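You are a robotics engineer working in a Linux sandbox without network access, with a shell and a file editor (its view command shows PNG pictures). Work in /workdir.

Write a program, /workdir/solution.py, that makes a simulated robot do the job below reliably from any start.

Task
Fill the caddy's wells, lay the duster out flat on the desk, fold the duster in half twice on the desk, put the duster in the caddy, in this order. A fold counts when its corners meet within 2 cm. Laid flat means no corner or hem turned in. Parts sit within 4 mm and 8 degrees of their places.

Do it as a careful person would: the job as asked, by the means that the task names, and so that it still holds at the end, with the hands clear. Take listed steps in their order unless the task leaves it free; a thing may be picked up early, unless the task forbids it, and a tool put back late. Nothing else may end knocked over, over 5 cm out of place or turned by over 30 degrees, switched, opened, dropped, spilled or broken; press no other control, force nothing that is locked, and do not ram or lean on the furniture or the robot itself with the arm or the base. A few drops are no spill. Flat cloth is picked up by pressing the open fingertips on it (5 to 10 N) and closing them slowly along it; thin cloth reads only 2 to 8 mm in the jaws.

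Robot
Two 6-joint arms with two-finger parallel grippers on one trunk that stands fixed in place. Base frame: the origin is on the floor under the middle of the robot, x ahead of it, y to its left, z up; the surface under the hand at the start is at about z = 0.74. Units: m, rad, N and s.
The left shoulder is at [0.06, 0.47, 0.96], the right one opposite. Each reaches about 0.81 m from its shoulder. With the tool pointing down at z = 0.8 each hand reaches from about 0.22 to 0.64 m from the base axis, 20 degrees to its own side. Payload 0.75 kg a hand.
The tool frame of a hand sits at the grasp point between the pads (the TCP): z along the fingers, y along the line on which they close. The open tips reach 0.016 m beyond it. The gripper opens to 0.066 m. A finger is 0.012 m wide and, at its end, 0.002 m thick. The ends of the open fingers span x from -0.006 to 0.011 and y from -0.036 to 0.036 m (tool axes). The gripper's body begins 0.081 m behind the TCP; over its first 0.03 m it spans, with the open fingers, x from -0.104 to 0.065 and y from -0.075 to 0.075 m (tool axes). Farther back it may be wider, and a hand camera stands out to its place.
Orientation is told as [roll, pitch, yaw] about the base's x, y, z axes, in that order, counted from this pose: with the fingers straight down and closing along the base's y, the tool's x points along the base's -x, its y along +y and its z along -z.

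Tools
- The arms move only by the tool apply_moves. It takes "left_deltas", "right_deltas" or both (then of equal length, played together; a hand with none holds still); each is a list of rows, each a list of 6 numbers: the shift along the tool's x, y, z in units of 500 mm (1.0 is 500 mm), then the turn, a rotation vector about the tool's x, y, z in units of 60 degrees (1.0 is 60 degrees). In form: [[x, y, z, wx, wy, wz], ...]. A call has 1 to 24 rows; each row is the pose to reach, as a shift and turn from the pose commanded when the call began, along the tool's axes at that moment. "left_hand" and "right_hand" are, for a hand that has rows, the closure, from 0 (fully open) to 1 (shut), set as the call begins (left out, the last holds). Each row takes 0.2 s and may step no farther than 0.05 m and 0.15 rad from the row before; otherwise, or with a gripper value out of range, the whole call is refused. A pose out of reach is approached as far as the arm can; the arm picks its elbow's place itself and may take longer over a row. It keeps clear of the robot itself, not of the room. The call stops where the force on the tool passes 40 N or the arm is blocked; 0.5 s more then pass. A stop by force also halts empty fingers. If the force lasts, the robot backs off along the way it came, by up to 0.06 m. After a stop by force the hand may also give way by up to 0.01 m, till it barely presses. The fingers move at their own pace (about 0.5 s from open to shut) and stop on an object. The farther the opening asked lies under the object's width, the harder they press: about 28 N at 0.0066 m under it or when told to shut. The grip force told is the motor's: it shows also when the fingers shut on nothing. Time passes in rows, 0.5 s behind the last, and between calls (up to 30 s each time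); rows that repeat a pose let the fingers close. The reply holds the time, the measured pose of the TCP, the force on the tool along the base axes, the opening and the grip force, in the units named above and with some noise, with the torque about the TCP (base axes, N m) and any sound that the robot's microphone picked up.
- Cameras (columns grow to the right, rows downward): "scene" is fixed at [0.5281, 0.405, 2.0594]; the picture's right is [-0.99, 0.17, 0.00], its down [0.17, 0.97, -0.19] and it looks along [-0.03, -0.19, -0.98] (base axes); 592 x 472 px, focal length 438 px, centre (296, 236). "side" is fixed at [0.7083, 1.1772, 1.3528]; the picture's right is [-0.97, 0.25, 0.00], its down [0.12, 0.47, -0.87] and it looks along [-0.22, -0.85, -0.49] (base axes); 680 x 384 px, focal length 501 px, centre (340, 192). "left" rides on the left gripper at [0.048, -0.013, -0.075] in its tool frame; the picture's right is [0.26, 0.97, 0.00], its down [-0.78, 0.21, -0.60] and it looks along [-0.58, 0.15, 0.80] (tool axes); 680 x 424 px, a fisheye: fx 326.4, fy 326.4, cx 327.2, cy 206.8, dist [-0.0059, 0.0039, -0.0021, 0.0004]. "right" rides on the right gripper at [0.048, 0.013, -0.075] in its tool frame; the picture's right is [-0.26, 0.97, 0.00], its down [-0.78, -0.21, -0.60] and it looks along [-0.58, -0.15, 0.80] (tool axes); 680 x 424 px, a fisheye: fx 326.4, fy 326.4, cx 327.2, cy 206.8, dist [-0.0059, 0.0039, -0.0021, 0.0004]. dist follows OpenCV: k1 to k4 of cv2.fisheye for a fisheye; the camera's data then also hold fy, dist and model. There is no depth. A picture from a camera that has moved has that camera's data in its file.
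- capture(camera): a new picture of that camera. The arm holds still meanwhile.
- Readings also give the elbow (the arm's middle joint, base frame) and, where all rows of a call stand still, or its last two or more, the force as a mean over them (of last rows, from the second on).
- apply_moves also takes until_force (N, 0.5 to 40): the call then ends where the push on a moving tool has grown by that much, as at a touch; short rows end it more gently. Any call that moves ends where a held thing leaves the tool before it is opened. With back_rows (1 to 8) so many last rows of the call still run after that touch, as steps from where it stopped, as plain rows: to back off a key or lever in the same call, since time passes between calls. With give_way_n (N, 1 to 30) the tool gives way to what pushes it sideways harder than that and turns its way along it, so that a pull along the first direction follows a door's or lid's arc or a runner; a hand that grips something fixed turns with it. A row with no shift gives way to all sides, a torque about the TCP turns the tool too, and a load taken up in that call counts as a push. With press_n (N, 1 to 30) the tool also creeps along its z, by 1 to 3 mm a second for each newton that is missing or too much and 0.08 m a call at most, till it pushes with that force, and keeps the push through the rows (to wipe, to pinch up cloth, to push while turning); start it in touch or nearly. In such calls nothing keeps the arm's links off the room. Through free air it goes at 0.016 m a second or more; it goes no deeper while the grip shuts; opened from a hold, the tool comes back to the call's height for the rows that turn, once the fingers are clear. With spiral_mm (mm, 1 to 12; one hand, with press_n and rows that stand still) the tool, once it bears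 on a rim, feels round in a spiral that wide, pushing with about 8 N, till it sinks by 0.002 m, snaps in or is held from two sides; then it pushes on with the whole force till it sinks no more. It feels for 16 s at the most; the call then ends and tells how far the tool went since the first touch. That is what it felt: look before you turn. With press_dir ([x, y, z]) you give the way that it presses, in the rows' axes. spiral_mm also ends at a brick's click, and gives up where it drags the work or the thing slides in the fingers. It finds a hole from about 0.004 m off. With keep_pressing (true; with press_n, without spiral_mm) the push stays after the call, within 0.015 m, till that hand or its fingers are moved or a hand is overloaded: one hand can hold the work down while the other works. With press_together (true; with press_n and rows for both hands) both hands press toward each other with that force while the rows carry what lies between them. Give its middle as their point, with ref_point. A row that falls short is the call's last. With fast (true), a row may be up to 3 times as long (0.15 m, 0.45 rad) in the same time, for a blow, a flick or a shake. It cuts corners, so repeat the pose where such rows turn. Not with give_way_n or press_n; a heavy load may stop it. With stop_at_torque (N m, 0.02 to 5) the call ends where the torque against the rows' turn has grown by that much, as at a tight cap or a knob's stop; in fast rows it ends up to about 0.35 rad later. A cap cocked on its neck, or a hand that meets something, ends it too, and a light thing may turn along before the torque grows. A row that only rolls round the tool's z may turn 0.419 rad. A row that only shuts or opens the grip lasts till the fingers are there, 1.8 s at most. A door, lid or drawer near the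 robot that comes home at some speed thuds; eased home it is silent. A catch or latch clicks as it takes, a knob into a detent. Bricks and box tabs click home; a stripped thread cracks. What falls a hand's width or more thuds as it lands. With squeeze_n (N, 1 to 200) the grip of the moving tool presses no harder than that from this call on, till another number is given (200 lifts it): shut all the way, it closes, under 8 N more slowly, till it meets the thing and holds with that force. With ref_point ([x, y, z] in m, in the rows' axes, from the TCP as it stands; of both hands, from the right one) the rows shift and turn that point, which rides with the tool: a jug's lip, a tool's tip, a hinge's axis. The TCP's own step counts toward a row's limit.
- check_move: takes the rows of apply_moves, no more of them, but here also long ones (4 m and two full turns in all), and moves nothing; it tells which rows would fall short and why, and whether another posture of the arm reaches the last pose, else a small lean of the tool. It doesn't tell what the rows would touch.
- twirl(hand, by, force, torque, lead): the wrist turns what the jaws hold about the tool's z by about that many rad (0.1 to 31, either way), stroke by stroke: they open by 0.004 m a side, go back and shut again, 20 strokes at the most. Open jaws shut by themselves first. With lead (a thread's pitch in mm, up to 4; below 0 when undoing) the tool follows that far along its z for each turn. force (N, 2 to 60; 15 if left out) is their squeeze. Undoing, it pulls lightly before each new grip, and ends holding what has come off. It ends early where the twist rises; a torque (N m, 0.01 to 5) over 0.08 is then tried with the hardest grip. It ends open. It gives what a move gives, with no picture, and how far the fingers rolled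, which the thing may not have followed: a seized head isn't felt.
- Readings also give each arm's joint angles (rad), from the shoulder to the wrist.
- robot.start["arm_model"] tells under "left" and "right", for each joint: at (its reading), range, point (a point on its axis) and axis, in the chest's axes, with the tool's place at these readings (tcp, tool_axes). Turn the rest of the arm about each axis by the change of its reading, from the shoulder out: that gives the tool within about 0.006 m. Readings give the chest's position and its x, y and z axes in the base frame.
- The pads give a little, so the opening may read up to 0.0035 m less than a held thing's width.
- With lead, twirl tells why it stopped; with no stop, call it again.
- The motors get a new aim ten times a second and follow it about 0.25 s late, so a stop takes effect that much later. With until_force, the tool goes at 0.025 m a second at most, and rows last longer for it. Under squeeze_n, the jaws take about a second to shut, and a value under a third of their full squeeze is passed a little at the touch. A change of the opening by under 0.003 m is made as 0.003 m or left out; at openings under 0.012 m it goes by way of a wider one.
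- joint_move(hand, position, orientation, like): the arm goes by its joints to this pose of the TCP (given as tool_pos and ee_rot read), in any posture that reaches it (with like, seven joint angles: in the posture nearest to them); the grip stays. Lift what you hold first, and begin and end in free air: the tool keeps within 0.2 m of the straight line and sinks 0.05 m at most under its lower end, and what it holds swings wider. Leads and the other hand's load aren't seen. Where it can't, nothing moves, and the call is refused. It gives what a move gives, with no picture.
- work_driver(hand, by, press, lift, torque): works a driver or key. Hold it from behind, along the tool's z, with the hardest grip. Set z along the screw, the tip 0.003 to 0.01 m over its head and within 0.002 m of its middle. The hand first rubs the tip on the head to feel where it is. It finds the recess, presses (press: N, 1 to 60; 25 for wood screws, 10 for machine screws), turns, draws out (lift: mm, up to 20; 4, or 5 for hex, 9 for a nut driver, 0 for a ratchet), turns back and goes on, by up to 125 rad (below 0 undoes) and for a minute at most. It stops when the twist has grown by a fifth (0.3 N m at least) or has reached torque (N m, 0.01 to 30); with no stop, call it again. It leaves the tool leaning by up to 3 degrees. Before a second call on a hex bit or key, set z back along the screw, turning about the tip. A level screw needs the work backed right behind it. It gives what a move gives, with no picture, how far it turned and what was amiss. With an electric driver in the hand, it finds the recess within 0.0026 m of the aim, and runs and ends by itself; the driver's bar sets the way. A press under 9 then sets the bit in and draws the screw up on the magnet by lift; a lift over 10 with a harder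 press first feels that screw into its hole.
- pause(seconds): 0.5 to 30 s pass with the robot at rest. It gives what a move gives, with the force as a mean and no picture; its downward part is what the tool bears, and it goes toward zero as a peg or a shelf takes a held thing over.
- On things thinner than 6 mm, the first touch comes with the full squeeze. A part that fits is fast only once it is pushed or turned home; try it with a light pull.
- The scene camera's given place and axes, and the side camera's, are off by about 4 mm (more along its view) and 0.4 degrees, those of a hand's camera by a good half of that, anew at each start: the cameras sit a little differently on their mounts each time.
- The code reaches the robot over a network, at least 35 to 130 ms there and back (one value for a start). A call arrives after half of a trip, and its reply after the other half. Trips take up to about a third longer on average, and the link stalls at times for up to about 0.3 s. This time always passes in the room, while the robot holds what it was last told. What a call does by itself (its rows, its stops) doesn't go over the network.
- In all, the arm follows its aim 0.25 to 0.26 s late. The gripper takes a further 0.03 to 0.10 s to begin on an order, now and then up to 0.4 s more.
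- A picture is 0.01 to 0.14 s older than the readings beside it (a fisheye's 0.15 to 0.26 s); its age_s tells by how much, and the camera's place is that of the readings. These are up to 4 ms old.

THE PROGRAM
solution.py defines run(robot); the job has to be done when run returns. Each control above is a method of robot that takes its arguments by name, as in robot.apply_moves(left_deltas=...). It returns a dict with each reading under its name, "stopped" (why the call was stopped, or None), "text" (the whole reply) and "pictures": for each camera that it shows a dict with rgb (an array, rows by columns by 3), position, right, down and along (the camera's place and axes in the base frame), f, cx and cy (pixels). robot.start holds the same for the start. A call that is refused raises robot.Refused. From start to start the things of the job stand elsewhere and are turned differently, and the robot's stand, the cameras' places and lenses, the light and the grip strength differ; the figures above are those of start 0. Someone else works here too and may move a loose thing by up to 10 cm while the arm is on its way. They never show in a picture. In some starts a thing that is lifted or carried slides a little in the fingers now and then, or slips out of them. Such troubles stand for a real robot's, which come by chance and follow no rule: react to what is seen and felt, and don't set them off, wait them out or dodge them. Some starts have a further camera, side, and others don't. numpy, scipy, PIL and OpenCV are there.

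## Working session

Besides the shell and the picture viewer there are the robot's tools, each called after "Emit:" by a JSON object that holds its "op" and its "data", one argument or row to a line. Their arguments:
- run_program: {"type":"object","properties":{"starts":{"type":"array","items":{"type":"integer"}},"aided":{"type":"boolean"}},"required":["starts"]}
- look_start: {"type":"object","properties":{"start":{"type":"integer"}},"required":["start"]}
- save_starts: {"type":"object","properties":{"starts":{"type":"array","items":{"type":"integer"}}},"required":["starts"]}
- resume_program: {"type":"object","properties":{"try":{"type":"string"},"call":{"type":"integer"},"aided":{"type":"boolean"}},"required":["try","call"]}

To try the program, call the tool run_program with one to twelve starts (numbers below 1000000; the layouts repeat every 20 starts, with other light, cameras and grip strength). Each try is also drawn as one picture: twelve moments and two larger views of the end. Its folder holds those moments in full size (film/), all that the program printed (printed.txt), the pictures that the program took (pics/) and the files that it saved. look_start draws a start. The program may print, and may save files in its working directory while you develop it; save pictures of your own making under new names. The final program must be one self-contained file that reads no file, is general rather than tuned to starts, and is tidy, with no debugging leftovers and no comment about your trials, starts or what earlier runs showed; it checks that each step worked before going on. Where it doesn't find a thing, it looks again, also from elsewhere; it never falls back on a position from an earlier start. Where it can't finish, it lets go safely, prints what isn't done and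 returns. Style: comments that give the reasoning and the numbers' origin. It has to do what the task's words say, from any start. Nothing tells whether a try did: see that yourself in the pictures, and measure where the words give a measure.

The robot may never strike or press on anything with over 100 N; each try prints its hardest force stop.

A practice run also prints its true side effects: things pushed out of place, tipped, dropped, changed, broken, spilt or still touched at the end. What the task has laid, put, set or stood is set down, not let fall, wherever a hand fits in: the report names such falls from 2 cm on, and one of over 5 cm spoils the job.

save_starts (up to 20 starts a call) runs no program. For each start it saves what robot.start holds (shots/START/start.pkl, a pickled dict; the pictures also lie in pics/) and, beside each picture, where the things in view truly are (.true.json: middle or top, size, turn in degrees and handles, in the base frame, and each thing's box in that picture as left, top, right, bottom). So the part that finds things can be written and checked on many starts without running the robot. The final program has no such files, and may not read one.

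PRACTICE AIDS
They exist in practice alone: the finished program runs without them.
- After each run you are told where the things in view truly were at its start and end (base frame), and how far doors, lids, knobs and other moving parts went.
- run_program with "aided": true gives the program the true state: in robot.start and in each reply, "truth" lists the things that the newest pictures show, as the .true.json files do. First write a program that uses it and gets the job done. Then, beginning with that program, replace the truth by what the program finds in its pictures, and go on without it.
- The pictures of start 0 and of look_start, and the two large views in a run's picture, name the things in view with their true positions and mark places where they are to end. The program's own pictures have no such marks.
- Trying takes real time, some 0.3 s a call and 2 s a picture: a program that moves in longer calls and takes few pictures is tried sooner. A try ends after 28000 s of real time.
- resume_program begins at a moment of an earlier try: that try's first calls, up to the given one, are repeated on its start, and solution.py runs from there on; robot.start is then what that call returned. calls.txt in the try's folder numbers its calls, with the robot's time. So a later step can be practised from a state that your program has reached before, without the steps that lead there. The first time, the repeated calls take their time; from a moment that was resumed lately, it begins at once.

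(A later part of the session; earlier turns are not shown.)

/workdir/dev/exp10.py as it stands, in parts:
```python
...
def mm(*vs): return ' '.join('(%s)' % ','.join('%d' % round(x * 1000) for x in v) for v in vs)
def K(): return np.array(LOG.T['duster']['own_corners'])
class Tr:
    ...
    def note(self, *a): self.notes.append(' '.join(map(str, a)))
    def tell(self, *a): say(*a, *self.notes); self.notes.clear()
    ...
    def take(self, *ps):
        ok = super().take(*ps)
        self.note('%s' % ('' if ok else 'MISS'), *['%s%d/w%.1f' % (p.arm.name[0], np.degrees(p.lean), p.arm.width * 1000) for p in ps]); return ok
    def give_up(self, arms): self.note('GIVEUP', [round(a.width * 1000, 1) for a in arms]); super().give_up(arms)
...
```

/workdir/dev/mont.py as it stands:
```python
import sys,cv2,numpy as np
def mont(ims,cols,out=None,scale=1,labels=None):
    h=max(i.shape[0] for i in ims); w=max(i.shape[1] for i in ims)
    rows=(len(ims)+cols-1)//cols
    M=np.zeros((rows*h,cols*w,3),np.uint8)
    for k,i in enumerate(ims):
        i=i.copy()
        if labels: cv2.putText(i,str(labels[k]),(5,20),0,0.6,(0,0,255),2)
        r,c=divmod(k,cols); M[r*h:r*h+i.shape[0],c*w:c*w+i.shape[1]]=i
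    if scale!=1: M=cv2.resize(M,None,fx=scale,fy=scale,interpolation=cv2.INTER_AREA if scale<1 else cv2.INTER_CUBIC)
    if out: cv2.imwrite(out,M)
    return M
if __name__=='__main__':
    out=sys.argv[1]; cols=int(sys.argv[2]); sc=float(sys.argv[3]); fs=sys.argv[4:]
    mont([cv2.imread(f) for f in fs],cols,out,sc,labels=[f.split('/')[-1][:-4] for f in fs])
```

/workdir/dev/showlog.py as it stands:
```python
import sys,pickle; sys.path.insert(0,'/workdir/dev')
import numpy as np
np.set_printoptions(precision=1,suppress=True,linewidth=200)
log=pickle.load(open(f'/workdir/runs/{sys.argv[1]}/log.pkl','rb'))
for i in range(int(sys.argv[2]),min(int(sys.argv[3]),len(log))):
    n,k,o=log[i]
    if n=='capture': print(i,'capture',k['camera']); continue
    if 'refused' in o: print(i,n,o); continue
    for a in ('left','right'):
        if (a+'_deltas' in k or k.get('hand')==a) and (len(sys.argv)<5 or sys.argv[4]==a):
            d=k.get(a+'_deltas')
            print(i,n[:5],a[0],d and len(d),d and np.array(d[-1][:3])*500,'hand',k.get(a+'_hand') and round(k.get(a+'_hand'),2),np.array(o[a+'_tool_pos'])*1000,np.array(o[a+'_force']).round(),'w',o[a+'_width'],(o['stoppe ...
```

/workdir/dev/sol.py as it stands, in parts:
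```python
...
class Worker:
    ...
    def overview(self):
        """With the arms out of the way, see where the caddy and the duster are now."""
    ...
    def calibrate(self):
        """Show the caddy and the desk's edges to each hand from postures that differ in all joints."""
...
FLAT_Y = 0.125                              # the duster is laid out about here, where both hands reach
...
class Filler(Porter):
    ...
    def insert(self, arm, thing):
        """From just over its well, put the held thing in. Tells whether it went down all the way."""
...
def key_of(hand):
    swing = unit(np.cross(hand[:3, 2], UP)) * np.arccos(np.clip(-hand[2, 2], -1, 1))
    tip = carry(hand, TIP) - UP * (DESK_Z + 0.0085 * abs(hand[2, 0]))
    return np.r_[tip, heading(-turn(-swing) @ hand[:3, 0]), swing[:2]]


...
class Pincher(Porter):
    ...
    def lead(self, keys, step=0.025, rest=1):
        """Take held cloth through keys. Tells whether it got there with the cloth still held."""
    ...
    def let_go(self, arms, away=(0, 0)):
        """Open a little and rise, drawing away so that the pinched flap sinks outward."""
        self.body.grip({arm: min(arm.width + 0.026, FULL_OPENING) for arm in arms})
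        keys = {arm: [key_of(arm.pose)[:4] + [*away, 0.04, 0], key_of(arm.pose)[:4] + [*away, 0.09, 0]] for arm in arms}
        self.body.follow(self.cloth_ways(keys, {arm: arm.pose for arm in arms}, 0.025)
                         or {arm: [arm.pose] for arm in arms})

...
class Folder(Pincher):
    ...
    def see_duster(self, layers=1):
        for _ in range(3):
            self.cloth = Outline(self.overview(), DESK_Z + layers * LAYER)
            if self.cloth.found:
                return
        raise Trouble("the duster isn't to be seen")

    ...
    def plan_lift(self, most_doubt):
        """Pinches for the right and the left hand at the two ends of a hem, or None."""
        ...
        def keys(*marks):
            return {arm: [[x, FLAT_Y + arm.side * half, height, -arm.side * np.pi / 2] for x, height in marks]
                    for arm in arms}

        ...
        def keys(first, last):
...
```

```bash
cd /workdir && cat src/65_fill.py dev/exp9.py dev/exp10.py dev/logger.py dev/t_seq.py; ls; ls runs 2>/dev/null | tail -30
```

```text
# ---------------------------------------------------------------------------------------------
# Filling the wells. They leave only 1.2 mm of play and have no chamfer, so each thing is lined up
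# in the picture of the hand that holds it.
# ---------------------------------------------------------------------------------------------
BEFORE = pose(-UP * 0.06)                   # the last look before a grasp is from here


class Filler(Porter):
    def examine(self, thing, point):
        """Look closely at a spot. If the thing is there, note how it stands or lies."""
        arm = min(self.body.arms, key=lambda arm: norm(point - arm.shoulder) + 0.25 * (arm is self.left))
        in_tray = np.all(np.abs(carry(inverse(on_desk(self.survey.caddy)), point)[:2]) < CADDY_SIZE[:2] / 2)
        thing.pose = None
        for back, yaw in ((0.07, 0.0), (0.0, 0.8)):
            shot = self.look(arm, np.r_[point[:2], RIM_Z], back, 0.23, yaw, 12, in_tray)
            if norm(point[:2] - self.well(thing)[:2, 3]) < 0.03 and self.seated(thing, shot):
                return True
            where, share = thing.search(shot, point, DESK_Z + CADDY_FLOOR * in_tray)
            if share > 0.68:
                thing.pose, thing.at_rest = where, True
            if share > 0.68 or share < 0.3:
                break
        return thing.pose is not None

    def take_stock(self):
        """See where everything is, and look closely at what isn't where it was."""
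        shot = self.overview()
        for thing in self.things:
            if thing.in_well:
                continue
            spots = thing.spots(shot, self.survey.desk)
            if thing.pose is not None:
                last = carry(thing.pose, thing.parts[0][1].mean(0))
                if any(norm((spot - last)[:2]) < 0.025 for spot in spots[:2]) and thing.at_rest:
                    continue
                spots.insert(1, last)
            if not any(self.examine(thing, spot) for spot in spots) and not self.hunt(thing):
                raise Trouble(f"the {thing.name} isn't to be seen")

    def hunt(self, thing):
        """Search the desk with the hands' cameras."""
        for arm, x, y in ((self.right, 0.4, -0.4), (self.right, 0.4, -0.1), (self.right, 0.65, -0.25),
                          (self.left, 0.45, 0.15), (self.left, 0.5, 0.45)):
            shot = self.look(arm, np.array([x, y, DESK_Z]), 0.08, 0.42, 0.0)
            if any(self.examine(thing, spot) for spot in thing.spots(shot, self.survey.desk)[:2]):
                return True
            self.park(self.left, self.right)
        return False

    def grasps(self, thing, arm, leans):
        """(cost, grasp in the thing's frame, width there) of all that this arm can do now."""
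        solids, found = self.obstacles(thing), []
        for yaw in np.arange(0, 2 * np.pi, np.pi / 12 if thing.is_round else np.pi / 2):
            width = 2 * thing.parts[-1][1][:, 0].max() if thing.is_round else abs(
                left_of(toward(yaw))) @ thing.size[:2]
            points = hand_points(min(width + 0.026, FULL_OPENING))
            for lean, back in itertools.product(leans, (0, 0.008)):
                grasp = pose(UP * thing.hold, tool_axes(yaw, lean)) @ pose(-UP * back)
                hand = thing.pose @ grasp
                way = [shifted(hand @ BEFORE, UP * 0.03), hand @ BEFORE, between(hand @ BEFORE, hand, 0.5),
                       hand, shifted(hand, UP * 0.03), shifted(hand, UP * 0.06)]
                if hand[2, 2] > -0.45 or abs(hand[2, 1]) > 0.3 or not arm.reaches(*way):
                    continue
                room = min(clearance(points, way, solids), clearance(HAND_BODY, way, [thing, DESK]),
                           clearance(points, [hand], [DESK]) + 0.005)
                if room > 0.005:
                    found.append((self.strain(arm, hand, room) + 0.5 * abs(lean) + 30 * back
                                  + 10 * width, grasp, width))
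        return sorted(found, key=lambda entry: entry[0])

    @staticmethod
    def strain(arm, hand, room):
        """A pose costs the more, the tighter the room, the straighter the elbow and the farther the
        wrist is rolled."""
        joints = arm.solve(hand)
        return max(0.02 - room, 0) * 40 + max(0.75 - joints[2], 0) + 0.05 * joints[5] ** 2

    def way_between(self, arm, thing, grasp, hand, goal, least=0.01):
        """The lowest clear way for a held thing: if it slips out, it doesn't fall far."""
        points = np.vstack([hand_points(0.04), thing.filling(inverse(grasp))])
        for z in (RIM_Z + 0.018, 0.84, 0.88):
            ends = [arm.over(end, z + end[2, 3] - thing.filling(end @ inverse(grasp))[:, 2].min())
                    for end in (hand, goal)]
            if ends[0] is None or ends[1] is None:
                return None
            way = arm.arc(*ends, step=0.025)
            if clearance(points, way, self.obstacles(thing) + [DESK]) > least:
                return line(hand, ends[0], 0.015) + way + line(ends[1], goal, 0.02)
        return None

    def plan_move(self, thing, goals, leans):
        """The cheapest (arm, grasp, width, goal) that takes a thing to one of the (cost, pose)."""
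        solids, plans = self.obstacles(thing), []
        for arm in self.body.arms:
            near = [(cost, goal) for cost, goal in goals if norm((goal[:3, 3] - arm.shoulder)[:2]) < 0.76]
            for cost, grasp, width in self.grasps(thing, arm, leans)[:40] if near else []:
                if plans and cost > min(plan[0] for plan in plans) + 0.2:
                    break
                for extra, goal in near:
                    way = [shifted(goal @ grasp, UP * z) for z in (0.05, 0.025, 0)]
                    if arm.reaches(*way):
                        room = min(clearance(hand_points(width + 0.012), way, solids) + 0.006,
                                   clearance(HAND_BODY, way, solids + [DESK]))
                        if room > 0.005:
                            plans.append((cost + extra + self.strain(arm, way[-1], room), arm, grasp, width, goal))
        for _, arm, grasp, width, goal in sorted(plans, key=lambda plan: plan[0])[:30]:
            if self.way_between(arm, thing, grasp, thing.pose @ grasp, shifted(goal @ grasp, UP * 0.05)):
                return arm, grasp, width, goal
        return None

    def plan_to_well(self, thing, leans):
        yaws = np.arange(0, 2 * np.pi, np.pi / 12 if thing.is_round else np.pi)
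        return self.plan_move(thing, [(0, twisted(self.well(thing), yaw)) for yaw in yaws], leans)

    def plan_to_desk(self, thing):
        """To a free spot in easy reach of the right hand, clear of where the caddy may turn."""
        desk = self.survey.desk
        spots = lattice((0.29, -0.6, DESK_Z), (0.56, 0.06, DESK_Z), 0.03)
        room = np.min([solid.distance(spots + UP * 0.02) for solid in self.others(thing)]
                      + [norm(spots[:, :2] - self.survey.caddy[:2]) - 0.21,
                         (DESK_SIZE / 2 - np.abs(spots[:, :2] - desk[:2])).min(1) + 0.02]
                      + [norm(spots[:, None, :2] - self.cloth.points).min(1)] * self.cloth.found, 0)
        out = norm((spots - self.right.shoulder)[:, :2])
        costs = 3 * norm(spots - thing.pose[:3, 3]) + 30 * np.maximum(0.09 - room, 0)
        costs[(room < 0.055) | (out < 0.3) | (out > EASY_REACH - 0.02)] = np.inf
        best = [k for k in np.argsort(costs) if np.isfinite(costs[k])]
        return self.plan_move(thing, [(costs[k], pose(spots[k], about_z(yaw))) for k in best[:6] + best[6::5]
                                      for yaw in np.arange(0, 2 * np.pi, np.pi / 4)],
                              np.arange(-1.2, 1.3, 0.15))

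    def pick(self, arm, thing, grasp, width):
        """Tells whether the thing is in the fingers."""
        self.body.grip({arm: min(width + 0.026, FULL_OPENING)})
        self.travel(arm, thing.pose @ grasp @ BEFORE)
        for before in (True, False):
            shot = self.survey.shoot(arm)
            shot.hide(self.others(thing))
            where, share = thing.fit_resting(shot, thing.pose, 30 if before else 12)
            moved = gap(where, thing.pose)[0]
            if share < 0.55 or not arm.reaches(where @ grasp):
                thing.pose = None
                return False
            # The play in the gears shifts camera and fingers alike, so aim by the picture.
            thing.pose, aim = where, arm.pose @ inverse(self.survey.hand(shot)) @ where @ grasp
            if before and moved > 0.004:
                self.body.go({arm: aim @ BEFORE})
            self.body.settle({arm: aim}, 0.0015, 2, step=0.02)
        self.body.grip({arm: 0}, rows=2, squeeze_n=200)
        if thing.name == "dry sponge":
            thing.squash = 1 + np.abs(grasp[:3, 1]).round() * (arm.width / width - 1)
        thing.held, thing.held_width, thing.at_rest = inverse(grasp), arm.width, False
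        return arm.width > 0.3 * width

    def see_held(self, arm, thing, shot):
        """Where the held thing is. It may have slid or swung between the pads."""
        if arm.width < 0.5 * thing.held_width:
            return None
        shot.hide(self.others(thing))
        hand, best = self.survey.hand(shot), (None, 0.45)
        for slide, swing in [(0, 0)] + list(itertools.product((0, 0.008, 0.018), (0, 0.2, -0.2))):
            where, share = thing.fit(shot, hand @ nudge([0, 0, slide, 0, swing, 0]) @ thing.held, hand,
                                     (0.004, 0.002, 0.004, 0.015, 0.05, 0.02), 20, 0.18)
            best = max(best, (where, share), key=lambda fit: fit[1])
            if best[1] > 0.8:
                break
        if best[0] is not None:
            thing.pose, thing.held = best[0], inverse(hand) @ best[0]
        return best[0]

    def bring(self, arm, thing, goal):
        """Carry the held thing to a pose. Tells whether it is still in the fingers."""
        grasp = inverse(thing.held)
        way = (self.way_between(arm, thing, grasp, arm.pose, goal @ grasp)
               or self.way_between(arm, thing, grasp, arm.pose, goal @ grasp, 0.0))
        stopped = self.body.follow({arm: way}, rest=1) if way else "no way"
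        thing.pose = arm.pose @ thing.held
        return not stopped and arm.width > 0.5 * thing.held_width

    def aim_held(self, arm, thing, seen, goal, z):
        """The tool pose that stands the held thing upright over its goal, with its foot at z."""
        spin = heading((seen[:3, :3] @ goal[:3, :3].T)[:2, 0])
        goal = twisted(goal, spin if thing.is_round else np.pi * np.round(spin / np.pi))
        return shifted(goal, UP * (z - goal[2, 3])) @ inverse(seen) @ arm.pose

    def insert(self, arm, thing):
        """From just over its well, put the held thing in. Tells whether it went down all the way."""
        for attempt in range(4):
            for step in range(6):
                shot = self.see_caddy(arm, 0.001 if step else 0.003)
                seen = self.see_held(arm, thing, shot)
                if seen is None or not shot.fitted:
                    return False
                aim = self.aim_held(arm, thing, seen, self.well(thing), RIM_Z + 0.005)
                miss = carry(aim @ inverse(arm.pose), carry(seen, block(thing.size * [0.7, 0.7, 0]))) - carry(
                    seen, block(thing.size * [0.7, 0.7, 0]))
                self.trace(thing, seen, miss, shot)
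                if not arm.reaches(aim) or norm(miss).max() > 0.04:
                    return False
                if norm(miss[:, :2]).max() < 0.0006 + 0.0002 * step and norm(miss).max() < 0.004:
                    break
                self.body.sink(arm, aim)
            down = shifted(aim, -UP * 0.016)
            self.body.follow({arm: line(aim, down, 0.004)}, rest=1)
            if arm.pose[2, 3] < down[2, 3] + 0.005:
                thing.in_well = True
                floor = self.aim_held(arm, thing, arm.pose @ thing.held, self.well(thing), DESK_Z + CADDY_FLOOR)
                floor = shifted(down, UP * (floor[2, 3] - down[2, 3] - 0.001))
                self.body.follow({arm: line(down, floor, 0.007)}, rest=1)
                seen = self.see_held(arm, thing, self.survey.shoot(arm))
                if seen is None or seen[2, 3] < DESK_Z + CADDY_FLOOR + 0.012:
                    return True             # if it has left the fingers, it can only have gone down
                thing.in_well = False
            self.body.sink(arm, aim)
        return False

    def release(self, arm, thing, width):
        self.body.grip({arm: min(width + 0.012, FULL_OPENING)}, rows=2)
        thing.squash = np.ones(3)
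        self.rise(arm, arm.pose[2, 3] + 0.06)

    def seated(self, thing, shot):
        """Note whether a hand's picture shows the thing down in its well."""
        shot.hide(self.others(thing))
        thing.in_well, well = True, self.well(thing)
        where, share = thing.fit(shot, well, shifted(well, UP * 0.02), (0.002, 0.002, 0.002, 0.02, 0.02, 0.03), 12)
        self.trace(thing, where, share, shot)
        thing.in_well = share > 0.6 and gap(where, well)[0] < 0.012
        return thing.in_well

    def set_down(self, arm, thing, width, goal):
        """Stand the held thing on the desk."""
        if self.bring(arm, thing, shifted(goal, UP * 0.015)):
            seen = self.see_held(arm, thing, self.survey.shoot(arm))
            seen = thing.pose if seen is None else seen
            aim = self.aim_held(arm, thing, seen, twisted(goal, heading(seen[:2, 0]) - heading(goal[:2, 0])), DESK_Z)
            self.body.go({arm: shifted(aim, UP * 0.006)}, step=0.01)
            self.body.go({arm: shifted(aim, -UP * 0.002)}, step=0.004, rest=1)
        thing.pose = arm.pose @ thing.held
        self.release(arm, thing, width)

    def move_thing(self, thing, plan, to_well):
        arm, grasp, width, goal = plan
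        stood = thing.pose
        if not self.pick(arm, thing, grasp, width):
            self.release(arm, thing, FULL_OPENING)
        elif not to_well:
            self.set_down(arm, thing, width, goal)
        elif self.bring(arm, thing, shifted(goal, UP * 0.05)) and self.insert(arm, thing):
            self.release(arm, thing, width)
            self.seated(thing, self.see_caddy(arm, 0.002))
        elif arm.width > 0.5 * thing.held_width:
            self.set_down(arm, thing, width, stood)
        else:
            self.release(arm, thing, width)
            thing.pose = None

    def filling_place(self, limit):
        """Where the caddy should stand so that the right hand has no farther than limit to go."""
        def cost_of(places):
            wells = spots_of(places, [WELLS[thing.name][0] for thing in self.things if not thing.in_well])
            out = norm(wells - self.right.shoulder[:2]).max(1)
            return np.where(out > limit, np.inf, np.maximum(out - EASY_REACH, 0) / 0.04) + self.in_the_way(places)
        return self.caddy_goal(cost_of)

    def next_move(self):
        """(thing, plan, whether it goes into its well), or None."""
        loose = [thing for thing in self.things if not thing.in_well]
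        # The hand's camera sees the foot of what it holds only at leans from 0 to about 0.35.
        moves = [(thing, (0, 0.15, 0.3)) for thing in loose]
        # If nothing can go in from where it is, stand aside what hems the caddy in, lies or is far off.
        moves += [(thing, None) for thing in sorted(loose, key=self.off_caddy)
                  if self.off_caddy(thing) < 0.25 or thing.pose[2, 2] < 0.9
                  or norm((thing.pose[:3, 3] - self.right.shoulder)[:2]) > EASY_REACH]
        for thing, leans in moves + [(thing, (-0.15, 0.45, 0.6)) for thing in loose]:
            plan = self.plan_to_well(thing, leans) if leans else self.plan_to_desk(thing)
            if plan:
                return thing, plan, bool(leans)
        return None

    def off_caddy(self, thing):
        return norm(thing.pose[:2, 3] - self.survey.caddy[:2])

    def fill_wells(self):
        limit, placed = EASY_REACH + 0.045, False
        for _ in range(20):
            self.take_stock()
            if all(thing.in_well for thing in self.things):
                return
            goal = None if placed else self.filling_place(limit)
            if goal is not None:
                placed = True
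                if np.any(goal != self.survey.caddy):
                    self.slide_caddy(goal, 0.02)
                    continue
            move = self.next_move()
            if move:
                self.move_thing(*move)
            else:
                limit, placed = limit - 0.025, False
        raise Trouble("not all things could be put in their wells")

    def trace(self, *args):
        pass


def mm(*vs): return ' '.join('(%s)' % ','.join('%d' % round(x * 1000) for x in v) for v in vs)
def cad(): t = LOG.T['caddy']; return np.array([*t['centre'][:2], np.radians(t['yaw'])])
class F(Filler):
    notes = []; n = 0
    def trace(self, thing, where, what, shot):
        if np.ndim(what): self.notes.append('%.1f' % (norm(what[:, :2]).max() * 1000))
        else: self.notes.append('s%.1f/%.0f' % (what, (where[2, 3] - .745) * 1000))
    def move_thing(self, thing, plan, to_well):
        F.n += 1
        if F.n > 9: raise Trouble('too many')
        self.notes.clear(); super().move_thing(thing, plan, to_well); t = LOG.T[thing.name]
        say(thing.name[:5], 'well' if to_well else 'desk', plan[0].name[0], '%d' % np.degrees(np.arccos(-plan[1][2, 2])), *self.notes, '' if thing.in_well else 'NOT ' + mm(carry(inverse(on_desk(cad())), t['centre']) - [*WELLS[thing.name][0], .005 + thing.size[2] / 2]) + ' tilt %d' % t['tilt'])
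    def stroke(self, goal):
        a = self.survey.caddy; super().stroke(goal); b = self.survey.caddy
        say('stroke', ((goal - a) * [1000, 1000, 57.3]).round(), 'left', (np.r_[(goal - b)[:2], wrap(goal[2] - b[2])] * [1000, 1000, 57.3]).round())
def run(robot):
    w = F(robot); w.calibrate(); home = w.survey.caddy
    w.fill_wells()
    now = w.survey.caddy; home[2] = now[2] + wrap(home[2] - now[2]); w.slide_caddy(home)
import hashlib
def variant_of(table, salt=0):
    return table[int(hashlib.md5(np.asarray(LOG.start['pictures']['scene']['rgb']).tobytes() + bytes([salt])).hexdigest(), 16) % len(table)]
def mm(*vs): return ' '.join('(%s)' % ','.join('%d' % round(x * 1000) for x in v) for v in vs)
def K(): return np.array(LOG.T['duster']['own_corners'])
class Tr:
    notes = []
    def note(self, *a): self.notes.append(' '.join(map(str, a)))
    def tell(self, *a): say(*a, *self.notes); self.notes.clear()
    def pressed(self, ps):
        if any(abs(p.arm.force[2] - 11) > 3 for p in ps): self.note('fz', [round(p.arm.force[2]) for p in ps])
    def take(self, *ps):
        ok = super().take(*ps)
        self.note('%s' % ('' if ok else 'MISS'), *['%s%d/w%.1f' % (p.arm.name[0], np.degrees(p.lean), p.arm.width * 1000) for p in ps]); return ok
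    def give_up(self, arms): self.note('GIVEUP', [round(a.width * 1000, 1) for a in arms]); super().give_up(arms)
    def drag_corner(self, tried): self.note('[drag'); super().drag_corner(tried)
    def slide(self, goal, n): self.note('[slide', mm(goal - self.cloth.middle)); return super().slide(goal, n)
    def lift_and_lay(self, ps, span): self.note('[lift'); super().lift_and_lay(ps, span)
    def lies_flat(self): self.note('%.2f]' % LOG.T['duster']['lies_open']); return super().lies_flat()
    def saw(self, guess, shift): self.note('sh', None if shift is None else mm(shift - guess))
    def laid(self):
        for c in ('left', 'right', 'scene'):
            if c in LOG.start['pictures']: LOG.capture(camera=c)
    def sides(self):
        c = self.rectangle_seen(); return None if c is None else mm(norm(c - np.roll(c, -1, 0)))
class F(Tr, Folder): pass
def cloth_job(w):
    w.spread(); w.tell('flat', 'at', mm(w.rectangle_seen()[0]))
    k = K(); I = [norm(k[:, :2] - c).argmin() for c in w.rectangle_seen()]
    if not w.fold(w.plan_first_fold(), 1): return w.tell('fold1 failed')
    w.see_duster(2); k = K()[I]; w.tell('fold1', mm(k[0] - k[1], k[3] - k[2]), w.sides())
    if not w.fold(w.plan_second_fold(), 2): return w.tell('fold2 failed')
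    w.see_duster(4); k = K()[I]; w.tell('fold2', mm(*(k[[0, 3, 2]] - k[1])), w.sides())
    ok = w.stow(w.plan_stow())
    w.overview(); k = K()[I]; w.tell('stow', ok, mm(*(k[[0, 3, 2]] - k[1])), 'top', LOG.T['duster']['top_z'])
def run(robot):
    w = F(robot); w.calibrate()
    try: cloth_job(w)
    finally:
        if w.notes: w.tell('END')
import pickle, time, traceback
np.set_printoptions(precision=3, suppress=True, linewidth=200)
class Logged:
    def __init__(s, r):
        s.r = r; s.start = dict(r.start)
        if 'left_tool_pos' not in s.start: s.start = dict(r.pause(seconds=0.5))
        if 'left' not in s.start.get('pictures', {}):
            caps = [r.capture(camera=c) for c in ('left', 'right', 'scene')]
            s.start['pictures'] = {k: v for c in caps for k, v in c['pictures'].items()}; s.start['pictures']['side'] = None
            s.start['truth'] = [t for c in caps for t in c.get('truth', [])]
        r = type('R', (), dict(start=s.start, Refused=r.Refused)); s.Refused = r.Refused; s.log = [('start', None, r.start)]; s.T = {}; s.t = 0
        s.see(r.start); s.start_truth = dict(s.T)
    def see(s, o):
        s.t = o.get('t', s.t)
        for t in o.get('truth', []): s.T[t['name'] + ('_top' if 'top' in t else '')] = t
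    def __getattr__(s, n):
        def f(**k):
            try: o = getattr(s.r, n)(**k)
            except s.r.Refused as e:
                s.log.append((n, k, {'refused': str(e)})); print('  [call %d refused: %s]' % (len(s.log) - 1, e)); raise
            s.log.append((n, k, o)); s.see(o)
            if o.get('stopped') and 'held thing' not in o['stopped']: print('  [call %d stopped: %s]' % (len(s.log) - 1, o['stopped'][8:70]))
            return o
        return f
def logged(fn):
    def run(robot):
        global LOG
        LOG = Logged(robot); t0 = time.time()
        try: fn(LOG)
        except Exception: print(''.join(traceback.format_exc().splitlines(True)[-1:]), [(f.name, f.lineno) for f in traceback.extract_tb(__import__('sys').exc_info()[2])][1:])
        finally:
            pickle.dump(LOG.log, open('log.pkl', 'wb')); pass
    return run
def say(*a): print('%3d %5.0fs' % (len(LOG.log) - 1, LOG.t), *a)
import sys; sys.path.insert(0,'/workdir/dev')
from replay import *
import cv2
from mont import mont
rows=[]
N=int(sys.argv[1])
for run in sys.argv[2:]:
  ims=[]
  for i,shot,T,w in shots(run):
    if sol.gap(w.left.pose,sol.pose([.13,.23,1.08]))[0]>.06: continue
    w.survey.loosen(.003); w.survey.fit(shot,6); o=sol.Outline(shot)
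    plan=sol.Plan((.18,-.17),(.75,.45),.0035)
    im=np.clip(plan.view(shot,shot.colour,.745)[...,::-1]*200,0,255).astype(np.uint8).copy()
    for kk in T['duster']['own_corners']: cv2.circle(im,tuple(np.int32(plan.pixel(kk))),2,(255,0,0),-1)
    cv2.putText(im,'%s:%d %.2f'%(run[9:],i,T['duster']['lies_open']),(2,158),0,.4,(0,0,255),1)
    ims.append(im)
  ims=ims[1:N+1]; rows+=ims+[ims[0]*0]*(N-len(ims))
mont(rows,N,'/workdir/a.png',1)
a.png
dev
pics
runs
shots
solution.py
src
start0
012_start32
012_start37
012_start44
012_start5
013_start60
013_start66
013_start69
013_start71
013_start77
013_start80
013_start86
013_start91
014_start60
014_start66
014_start69
014_start71
014_start77
014_start80
014_start86
014_start91
015_start77
016_start77
017_start60
017_start66
017_start69
017_start71
017_start77
017_start80
017_start86
017_start89
```

```bash
cd /workdir && python3 dev/t_seq.py 9 runs/017_start80 runs/017_start86 runs/017_start69 runs/017_start89 runs/017_start60 && cat runs/017_start80/printed.txt runs/017_start69/printed.txt runs/017_start60/printed.txt | cut -c1-900
```

```text
Traceback (most recent call last):
  File "/workdir/dev/t_seq.py", line 9, in <module>
    for i,shot,T,w in shots(run):
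                      ~~~~~^^^^^
  File "/workdir/dev/replay.py", line 17, in shots
    r=Replay(run); w=sol.Worker(r); s=w.survey; n=0; T={}; seen={}
  File "/workdir/dev/replay.py", line 6, in __init__
    s.log=pickle.load(open(f'/workdir/runs/{run}/log.pkl','rb')); s.start=s.log[0][2]; s.i=0; s.Refused=Exception
                      ~~~~^^^^^^^^^^^^^^^^^^^^^^^^^^^^^^^^^^^^^
FileNotFoundError: [Errno 2] No such file or directory: '/workdir/runs/runs/017_start80/log.pkl'
```

View /workdir/a.png

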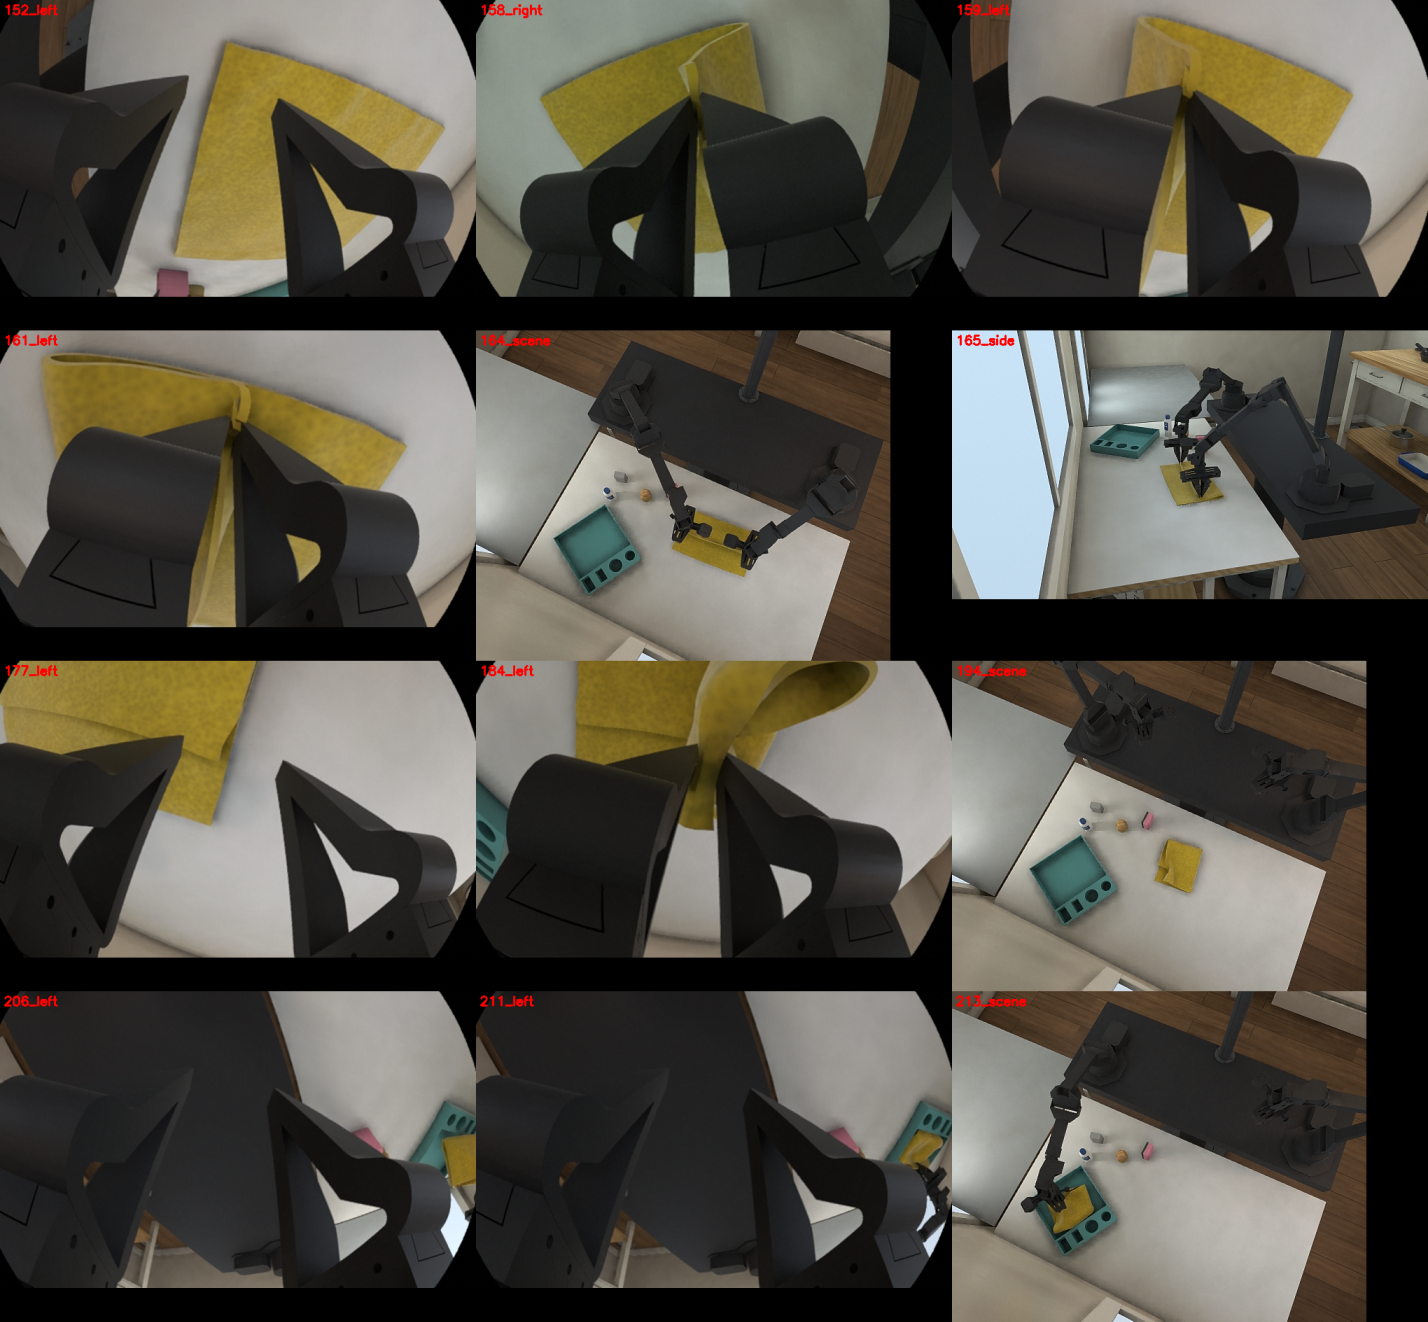

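```bash
cd /workdir && python3 dev/t_seq.py 9 017_start80 017_start86 017_start69 017_start89 017_start60 && cat runs/017_start80/printed.txt runs/017_start69/printed.txt runs/017_start60/printed.txt | cut -c1-900
```

```text
343   566s END 0.28] [drag  l0/w4.0 0.59] [drag  l0/w3.2 0.73] [lift  r0/w2.9 l10/w4.0 0.80] [lift  r0/w7.9 l0/w5.8 0.82] [lift  r0/w7.2 l0/w4.7 0.81] [lift  r0/w7.6 l0/w5.0 0.81] [lift  r0/w7.2 l0/w7.6 0.82] [lift  r0/w6.8 l0/w8.6 0.82] [lift  r0/w5.8 l0/w4.7 0.82] [lift  r0/w5.0 l0/w8.6 0.81] [lift  r0/w5.0 l0/w5.8 0.81] [lift  r0/w5.0 l0/w5.0 0.83] [lift  r0/w5.0 l0/w9.4 0.82] [lift  r0/w5.0 l0/w5.0 0.82] [lift  r0/w5.8 l0/w5.0 0.81] [lift  r0/w7.2 l0/w4.7
<run_path>.Trouble: the duster doesn't lie flat
 [('run', 2160), ('cloth_job', 2150), ('spread', 1979)]
319   514s END 0.29] [drag  l0/w3.1 0.46] [lift MISS r0/w26.0 l0/w35.4 0.49] [lift  r0/w3.9 l0/w6.0 0.84] [lift  r0/w4.0 l0/w4.7 0.91] [lift  r0/w4.0 l0/w9.3 0.86] [lift  r0/w4.2 l0/w9.3 0.88] [lift  r0/w4.1 l0/w7.0 0.89] [lift  r0/w3.9 l0/w6.8 0.89] [lift  r0/w4.2 l0/w7.9 0.97] [drag  l0/w2.7 0.93] [drag  l0/w2.9 0.93] [drag  l0/w2.6 0.92] [lift  r28/w3.9 l11/w3.6 0.91] [lift  r0/w3.6 l0/w4.0 0.93] [lift  r0/w5.0 l0/w4.0 0.92] [lift  r0/w4.8 l0/w4.0
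<run_path>.Trouble: the duster doesn't lie flat
 [('run', 2160), ('cloth_job', 2150), ('spread', 1979)]
169   263s flat at (302,-27) 0.28] [drag  l2/w3.8 0.47] [lift  r0/w3.8 l5/w2.7 0.82] [lift  r0/w9.9 l0/w7.6 0.85] [lift  r0/w10.6 l0/w11.0 0.86] [lift  r0/w8.0 l0/w11.8 0.85] [lift  r0/w9.1 l0/w6.1 0.86] [lift  r0/w5.7 l0/w4.9 1.00] [slide (31,8) 1.00]
194   294s fold1 (-2,7,21) (0,1,6) (152,313,150,311)  r0/w4.2 l0/w4.6 sh (45,-3) sh (45,2)
214   318s fold2 (1,7,19) (-12,-4,11) (-20,20,21) (166,163,149,155)  l0/w11.0 sh (-7,-7)
236   348s stow True (-3,-13,15) (-16,-6,12) (-9,14,22) top 0.803  r0/w9.1
```

View /workdir/a.png

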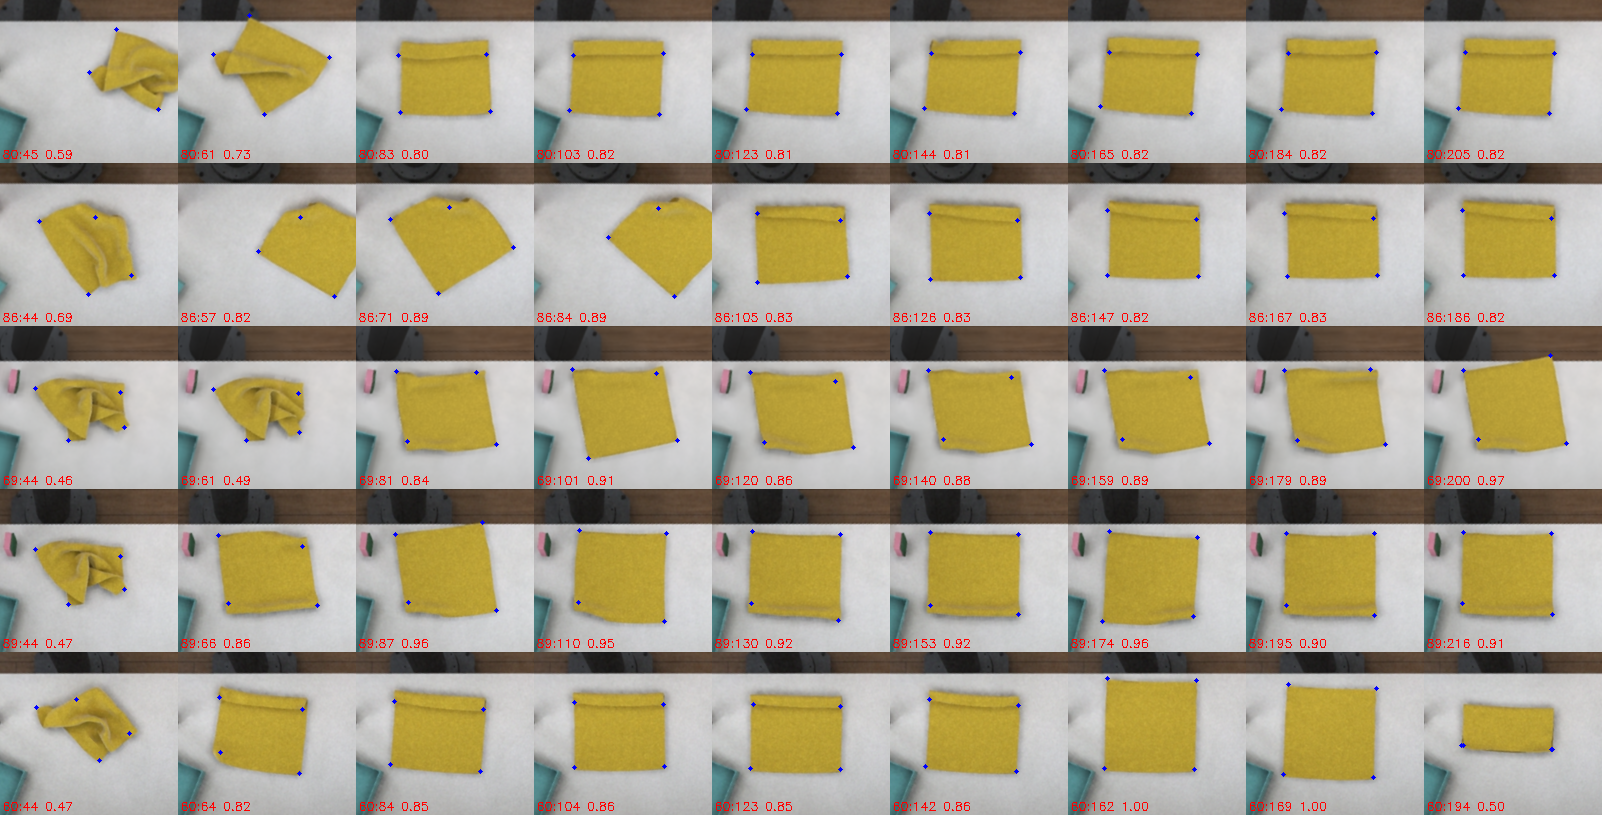

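```bash
cd /workdir && for r in 60 66 69 71 77 80 86 89; do echo $r $(ls runs/017_start$r/pics | grep -c side) ; done; cat dev/build.py dev/ed.py dev/mont.py dev/zoom.py; head -c 600 runs/017_start89/calls.txt; cat runs/017_start89/printed.txt | cut -c1-700; python3 - <<'E'
import pickle
l=pickle.load(open('runs/017_start89/log.pkl','rb'))
print([t for t in l[0][2]['truth'] if t['name']=='duster'])
print(l[0][2]['pictures'].keys())
for r in (60,66,69,71,77,80,86,89): print(r, list(pickle.load(open(f'runs/017_start{r}/log.pkl','rb'))[0][2]['pictures']))
E
```

```text
60 2
66 2
69 2
71 2
77 2
80 2
86 2
89 2
import sys,glob
src=''.join(open(f).read() for f in sorted(glob.glob('/workdir/src/*.py')))
open('/workdir/dev/sol.py','w').write(src.rstrip()+'\n')
if len(sys.argv)>1:
    src+='\n'+open('/workdir/dev/logger.py').read()+''.join('\n'+open(f).read() for f in sys.argv[1:])+'\nrun=logged(run)\n'
open('/workdir/solution.py','w').write(src.rstrip()+'\n')
compile(src,'solution.py','exec')
def sub(f,a,b):
    s=open(f).read(); assert a in s,(f,a); open(f,'w').write(s.replace(a,b))
def cut(f,a,b,new):
    s=open(f).read(); i=s.index(a); j=s.index(b,i) if b else len(s); open(f,'w').write(s[:i]+new+s[j:])
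import sys,cv2,numpy as np
def mont(ims,cols,out=None,scale=1,labels=None):
    h=max(i.shape[0] for i in ims); w=max(i.shape[1] for i in ims)
    rows=(len(ims)+cols-1)//cols
    M=np.zeros((rows*h,cols*w,3),np.uint8)
    for k,i in enumerate(ims):
        i=i.copy()
        if labels: cv2.putText(i,str(labels[k]),(5,20),0,0.6,(0,0,255),2)
        r,c=divmod(k,cols); M[r*h:r*h+i.shape[0],c*w:c*w+i.shape[1]]=i
    if scale!=1: M=cv2.resize(M,None,fx=scale,fy=scale,interpolation=cv2.INTER_AREA if scale<1 else cv2.INTER_CUBIC)
    if out: cv2.imwrite(out,M)
    return M
if __name__=='__main__':
    out=sys.argv[1]; cols=int(sys.argv[2]); sc=float(sys.argv[3]); fs=sys.argv[4:]
    mont([cv2.imread(f) for f in fs],cols,out,sc,labels=[f.split('/')[-1][:-4] for f in fs])
import sys,cv2; sys.path.insert(0,'/workdir/dev')
from mont import mont
x0,y0,x1,y1,cols=map(int,sys.argv[1:6]); sc=float(sys.argv[6]); fs=sys.argv[7:]
mont([cv2.resize(cv2.imread(f)[y0:y1,x0:x1],None,fx=sc,fy=sc,interpolation=cv2.INTER_CUBIC) for f in fs],cols,'/workdir/a.png',1,[f.split('start')[-1].replace('/pics/',' ')[:-4] for f in fs])
1 2.2 s joint_move
2 4.2 s joint_move
3 4.3 s capture
4 4.5 s capture
5 6.7 s joint_move
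6 7.7 s apply_moves
7 7.9 s capture
8 9.4 s joint_move
9 10.4 s apply_moves
10 10.6 s capture
11 13.0 s joint_move
12 14.1 s apply_moves
13 14.2 s capture
14 16.5 s joint_move
15 17.5 s apply_moves
16 17.7 s capture
17 19.9 s joint_move
18 22.3 s joint_move
19 23.4 s apply_moves
20 23.5 s capture
21 24.9 s joint_move
22 25.9 s apply_moves
23 26.1 s capture
24 27.5 s joint_move
25 28.6 s apply_moves
26 28.8 s capture
27 30.9 s joint_move
28 31.9 s apply_moves
29 32.0 s capture
30 34.7 s joint_move
31 34.8 s344   560s flat at (333,-32) 0.29] [drag  l0/w2.6 0.47] [lift  r0/w4.0 l0/w5.8 0.86] [lift  r0/w4.1 l0/w4.6 0.96] [lift  r0/w4.3 l0/w4.0 0.95] [lift  r0/w3.9 l0/w4.1 0.92] [lift  r0/w3.9 l0/w4.2 0.92] [lift  r0/w3.9 l0/w3.0 0.96] [lift  r0/w4.0 l0/w3.0 0.90] [lift  r0/w3.9 l0/w2.7 0.91] [lift  r0/w3.9 l0/w2.9 0.91] [lift  r0/w3.9 l0/w2.7 0.97] [lift  r0/w3.9 l0/w2.9 0.92] [lift fz [15, 6]  r0/w3.9 l0/w2.7 0.90] [lift  r0/w4.2 l0/w2.7 0.92] [lift  r0/w3.9 l0/w5.8 1.00]
370   595s fold1 (4,2,18) (3,-10,18) (153,315,152,311)  r0/w3.9 l0/w5.2 sh (43,-10) sh (45,-11)
390   622s fold2 (8,1,4) (15,-6,2) (10,6,19) (165,165,155,155)  l0/w3.5 sh (5,-14)
411   651s stow True (-26,-4,4) (-33,-13,7) (-34,0,20) top 0.789  r2/w13.2
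[{'name': 'duster', 'centre': [0.479, 0.211, 0.762], 'corners': [[0.4, 0.142, 0.744], [0.565, 0.116, 0.743], [0.598, 0.245, 0.757], [0.379, 0.259, 0.76]], 'top_z': 0.799, 'own_corners': [[0.598, 0.245, 0.757], [0.526, 0.29, 0.743], [0.4, 0.142, 0.744], [0.565, 0.116, 0.743]], 'lies_open': 0.29}]
dict_keys(['scene', 'right', 'left', 'side'])
60 ['scene', 'right', 'left', 'side']
66 ['scene', 'right', 'left', 'side']
69 ['scene', 'right', 'left', 'side']
71 ['scene', 'right', 'left', 'side']
77 ['scene', 'right', 'left', 'side']
80 ['scene', 'right', 'left', 'side']
86 ['scene', 'right', 'left', 'side']
89 ['scene', 'right', 'left', 'side']
```

```bash
cd /workdir && cat > dev/exp12.py <<'E'
class G(Tr, Folder):
    marks = None; shoot = False
    def lift_and_lay(self, pinches, span):
        if not self.take(*pinches): return
        arms, half = self.body.arms, span / 2
        def keys(*marks):
            return {arm: [[x, FLAT_Y + arm.side * half, height, -arm.side * np.pi / 2] for x, height in marks] for arm in arms}
        hang, lay, step, away = self.marks
        lift = keys(*hang)
        for arm in arms: lift[arm].insert(0, key_of(arm.pose)[:4] + [0, 0, 0.08, 0])
        ok = self.lead(lift, 0.035, rest=3)
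        LOG.capture(camera='side'); LOG.capture(camera='scene'); k = K(); self.note('hang', mm(*(k[np.argsort(k[:, 2])[:2]] - [0, 0, .74])[:, [0, 2]]), 'h', mm([key_of(a.pose)[2] for a in arms]))
        if self.shoot:
            for m in lay: ok = ok and self.lead(keys(m), step, rest=0); LOG.capture(camera='side')
        else: ok = ok and self.lead(keys(*lay), step)
        if ok: self.let_go(arms, (away, 0))
        else: self.give_up(arms)
    def hem_plan(self, near):
        hs = self.hems
        self.hems = lambda: [(d, a, b) for d, a, b in hs() if ((a.xy + b.xy)[0] / 2 < self.cloth.middle[0]) == near]
        p = self.plan_lift(9); del self.hems; return p
def run(robot):
    w = G(robot); w.calibrate(); e = w.near_x + .03
    old = ([(.5, .3), (.58, .34), (.66, .32)], [(.6, .265), (.45, .12), (e + .04, .035), (e, .01)], .03, -.015)
    n0 = ([(.48, .33), (.56, .38), (.66, .36)], [(.6, .265), (.45, .12), (e + .04, .035), (e, .01)], .03, -.015)
    n1 = ([(.48, .33), (.56, .38), (.68, .35)], [(.67, .3), (.55, .25), (.45, .15), (e + .02, .04), (e - .01, .01)], .03, -.015)
    for name, near, m, shoot in (('old', True, old, True), ('n0', True, n0, False), ('n1', True, n1, True), ('n1', True, n1, False)):
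        w.see_duster(); w.marks, w.shoot = m, shoot
        p = w.hem_plan(near)
        if p: w.lift_and_lay(*p)
        w.overview(); w.tell(name, LOG.T['duster']['lies_open'], mm(*K()[:, :2]))
E
python3 dev/build.py dev/exp10.py dev/exp12.py
```

```text
(no output)
```

Emit:
{"op": "resume_program", "data": {
  "try": "017_start89",
  "call": 130,
  "aided": true
}}

```text
start 89: the program ran to its end; ended at 351 s after 120 calls; force stops 0; side effects: none; picture: runs/018_start89/film.png
truly, at the start (base frame, m): caddy middle [0.653, -0.268, 0.76], turned 165.0 degrees; polish bottle middle [0.432, -0.348, 0.797], turned 115.0 degrees; pot brush middle [0.434, -0.488, 0.776], turned 166.0 degrees; pumice block middle [0.383, -0.275, 0.775], turned 69.0 degrees; dry sponge middle [0.385, -0.127, 0.782], turned 84.0 degrees; duster middle [0.479, 0.211, 0.762], its own corners [[0.598, 0.245, 0.757], [0.526, 0.29, 0.743], [0.4, 0.142, 0.744], [0.565, 0.116, 0.743]], 29% lying open; desk top [0.649, 0.04, 0.74], turned 90.0 degrees; caddy top [0.662, -0.236, 0.745], turned 165.0 degrees
truly, at the end (base frame, m): caddy middle [0.653, -0.268, 0.76], turned 165.0 degrees; polish bottle middle [0.432, -0.348, 0.797], turned 115.0 degrees; pot brush middle [0.434, -0.488, 0.776], turned 166.0 degrees; pumice block middle [0.383, -0.275, 0.775], turned 69.0 degrees; dry sponge middle [0.385, -0.127, 0.782], turned 84.0 degrees; duster middle [0.418, 0.09, 0.747], its own corners [[0.556, 0.171, 0.743], [0.419, 0.052, 0.743], [0.247, 0.117, 0.707], [0.53, 0.141, 0.762]], 47% lying open; desk top [0.649, 0.04, 0.74], turned 90.0 degrees; caddy top [0.662, -0.236, 0.745], turned 165.0 degrees
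 60   271s old 0.9 (594,296) (336,279) (348,-30) (600,-20)  r0/w3.7 l0/w3.9 hang (646,31) (672,61) h (318,318)
 83   306s n0 0.91 (608,281) (341,279) (332,-27) (583,-34)  r0/w3.5 l0/w4.1 hang (650,73) (602,95) h (360,357)
  [call 103 stopped: in row 19 (right hand): the arm was blocked; the commanded pos]
115   350s n1 0.47 (556,171) (419,52) (247,117) (530,141)  r0/w3.6 l0/w3.7 hang (662,66) (641,83) h (352,350) GIVEUP [3.7, 3.6]
117   350s n1 0.47 (556,171) (419,52) (247,117) (530,141)
```

```bash
cd /workdir; ls runs/018_start89/pics | grep side | grep png | tr '\n' ' '; python3 dev/zoom.py 170 20 520 300 4 1.15 $(ls runs/018_start89/pics/*side.png | tail -11); python3 dev/showlog.py 018_start89 100 104
```

```text
208_side.png 211_side.png 213_side.png 215_side.png 217_side.png 240_side.png 263_side.png 265_side.png 266_side.png 267_side.png 268_side.png 269_side.png 100 capture side
101 capture side
102 capture side
103 apply l 23 [  35.5 -444.3   89.4] hand None [443.7 226.9 892.6] [ 0. -1. -1.] w 0.0036 in row 19 (right hand): the arm was blocked; the commanded pos 
```

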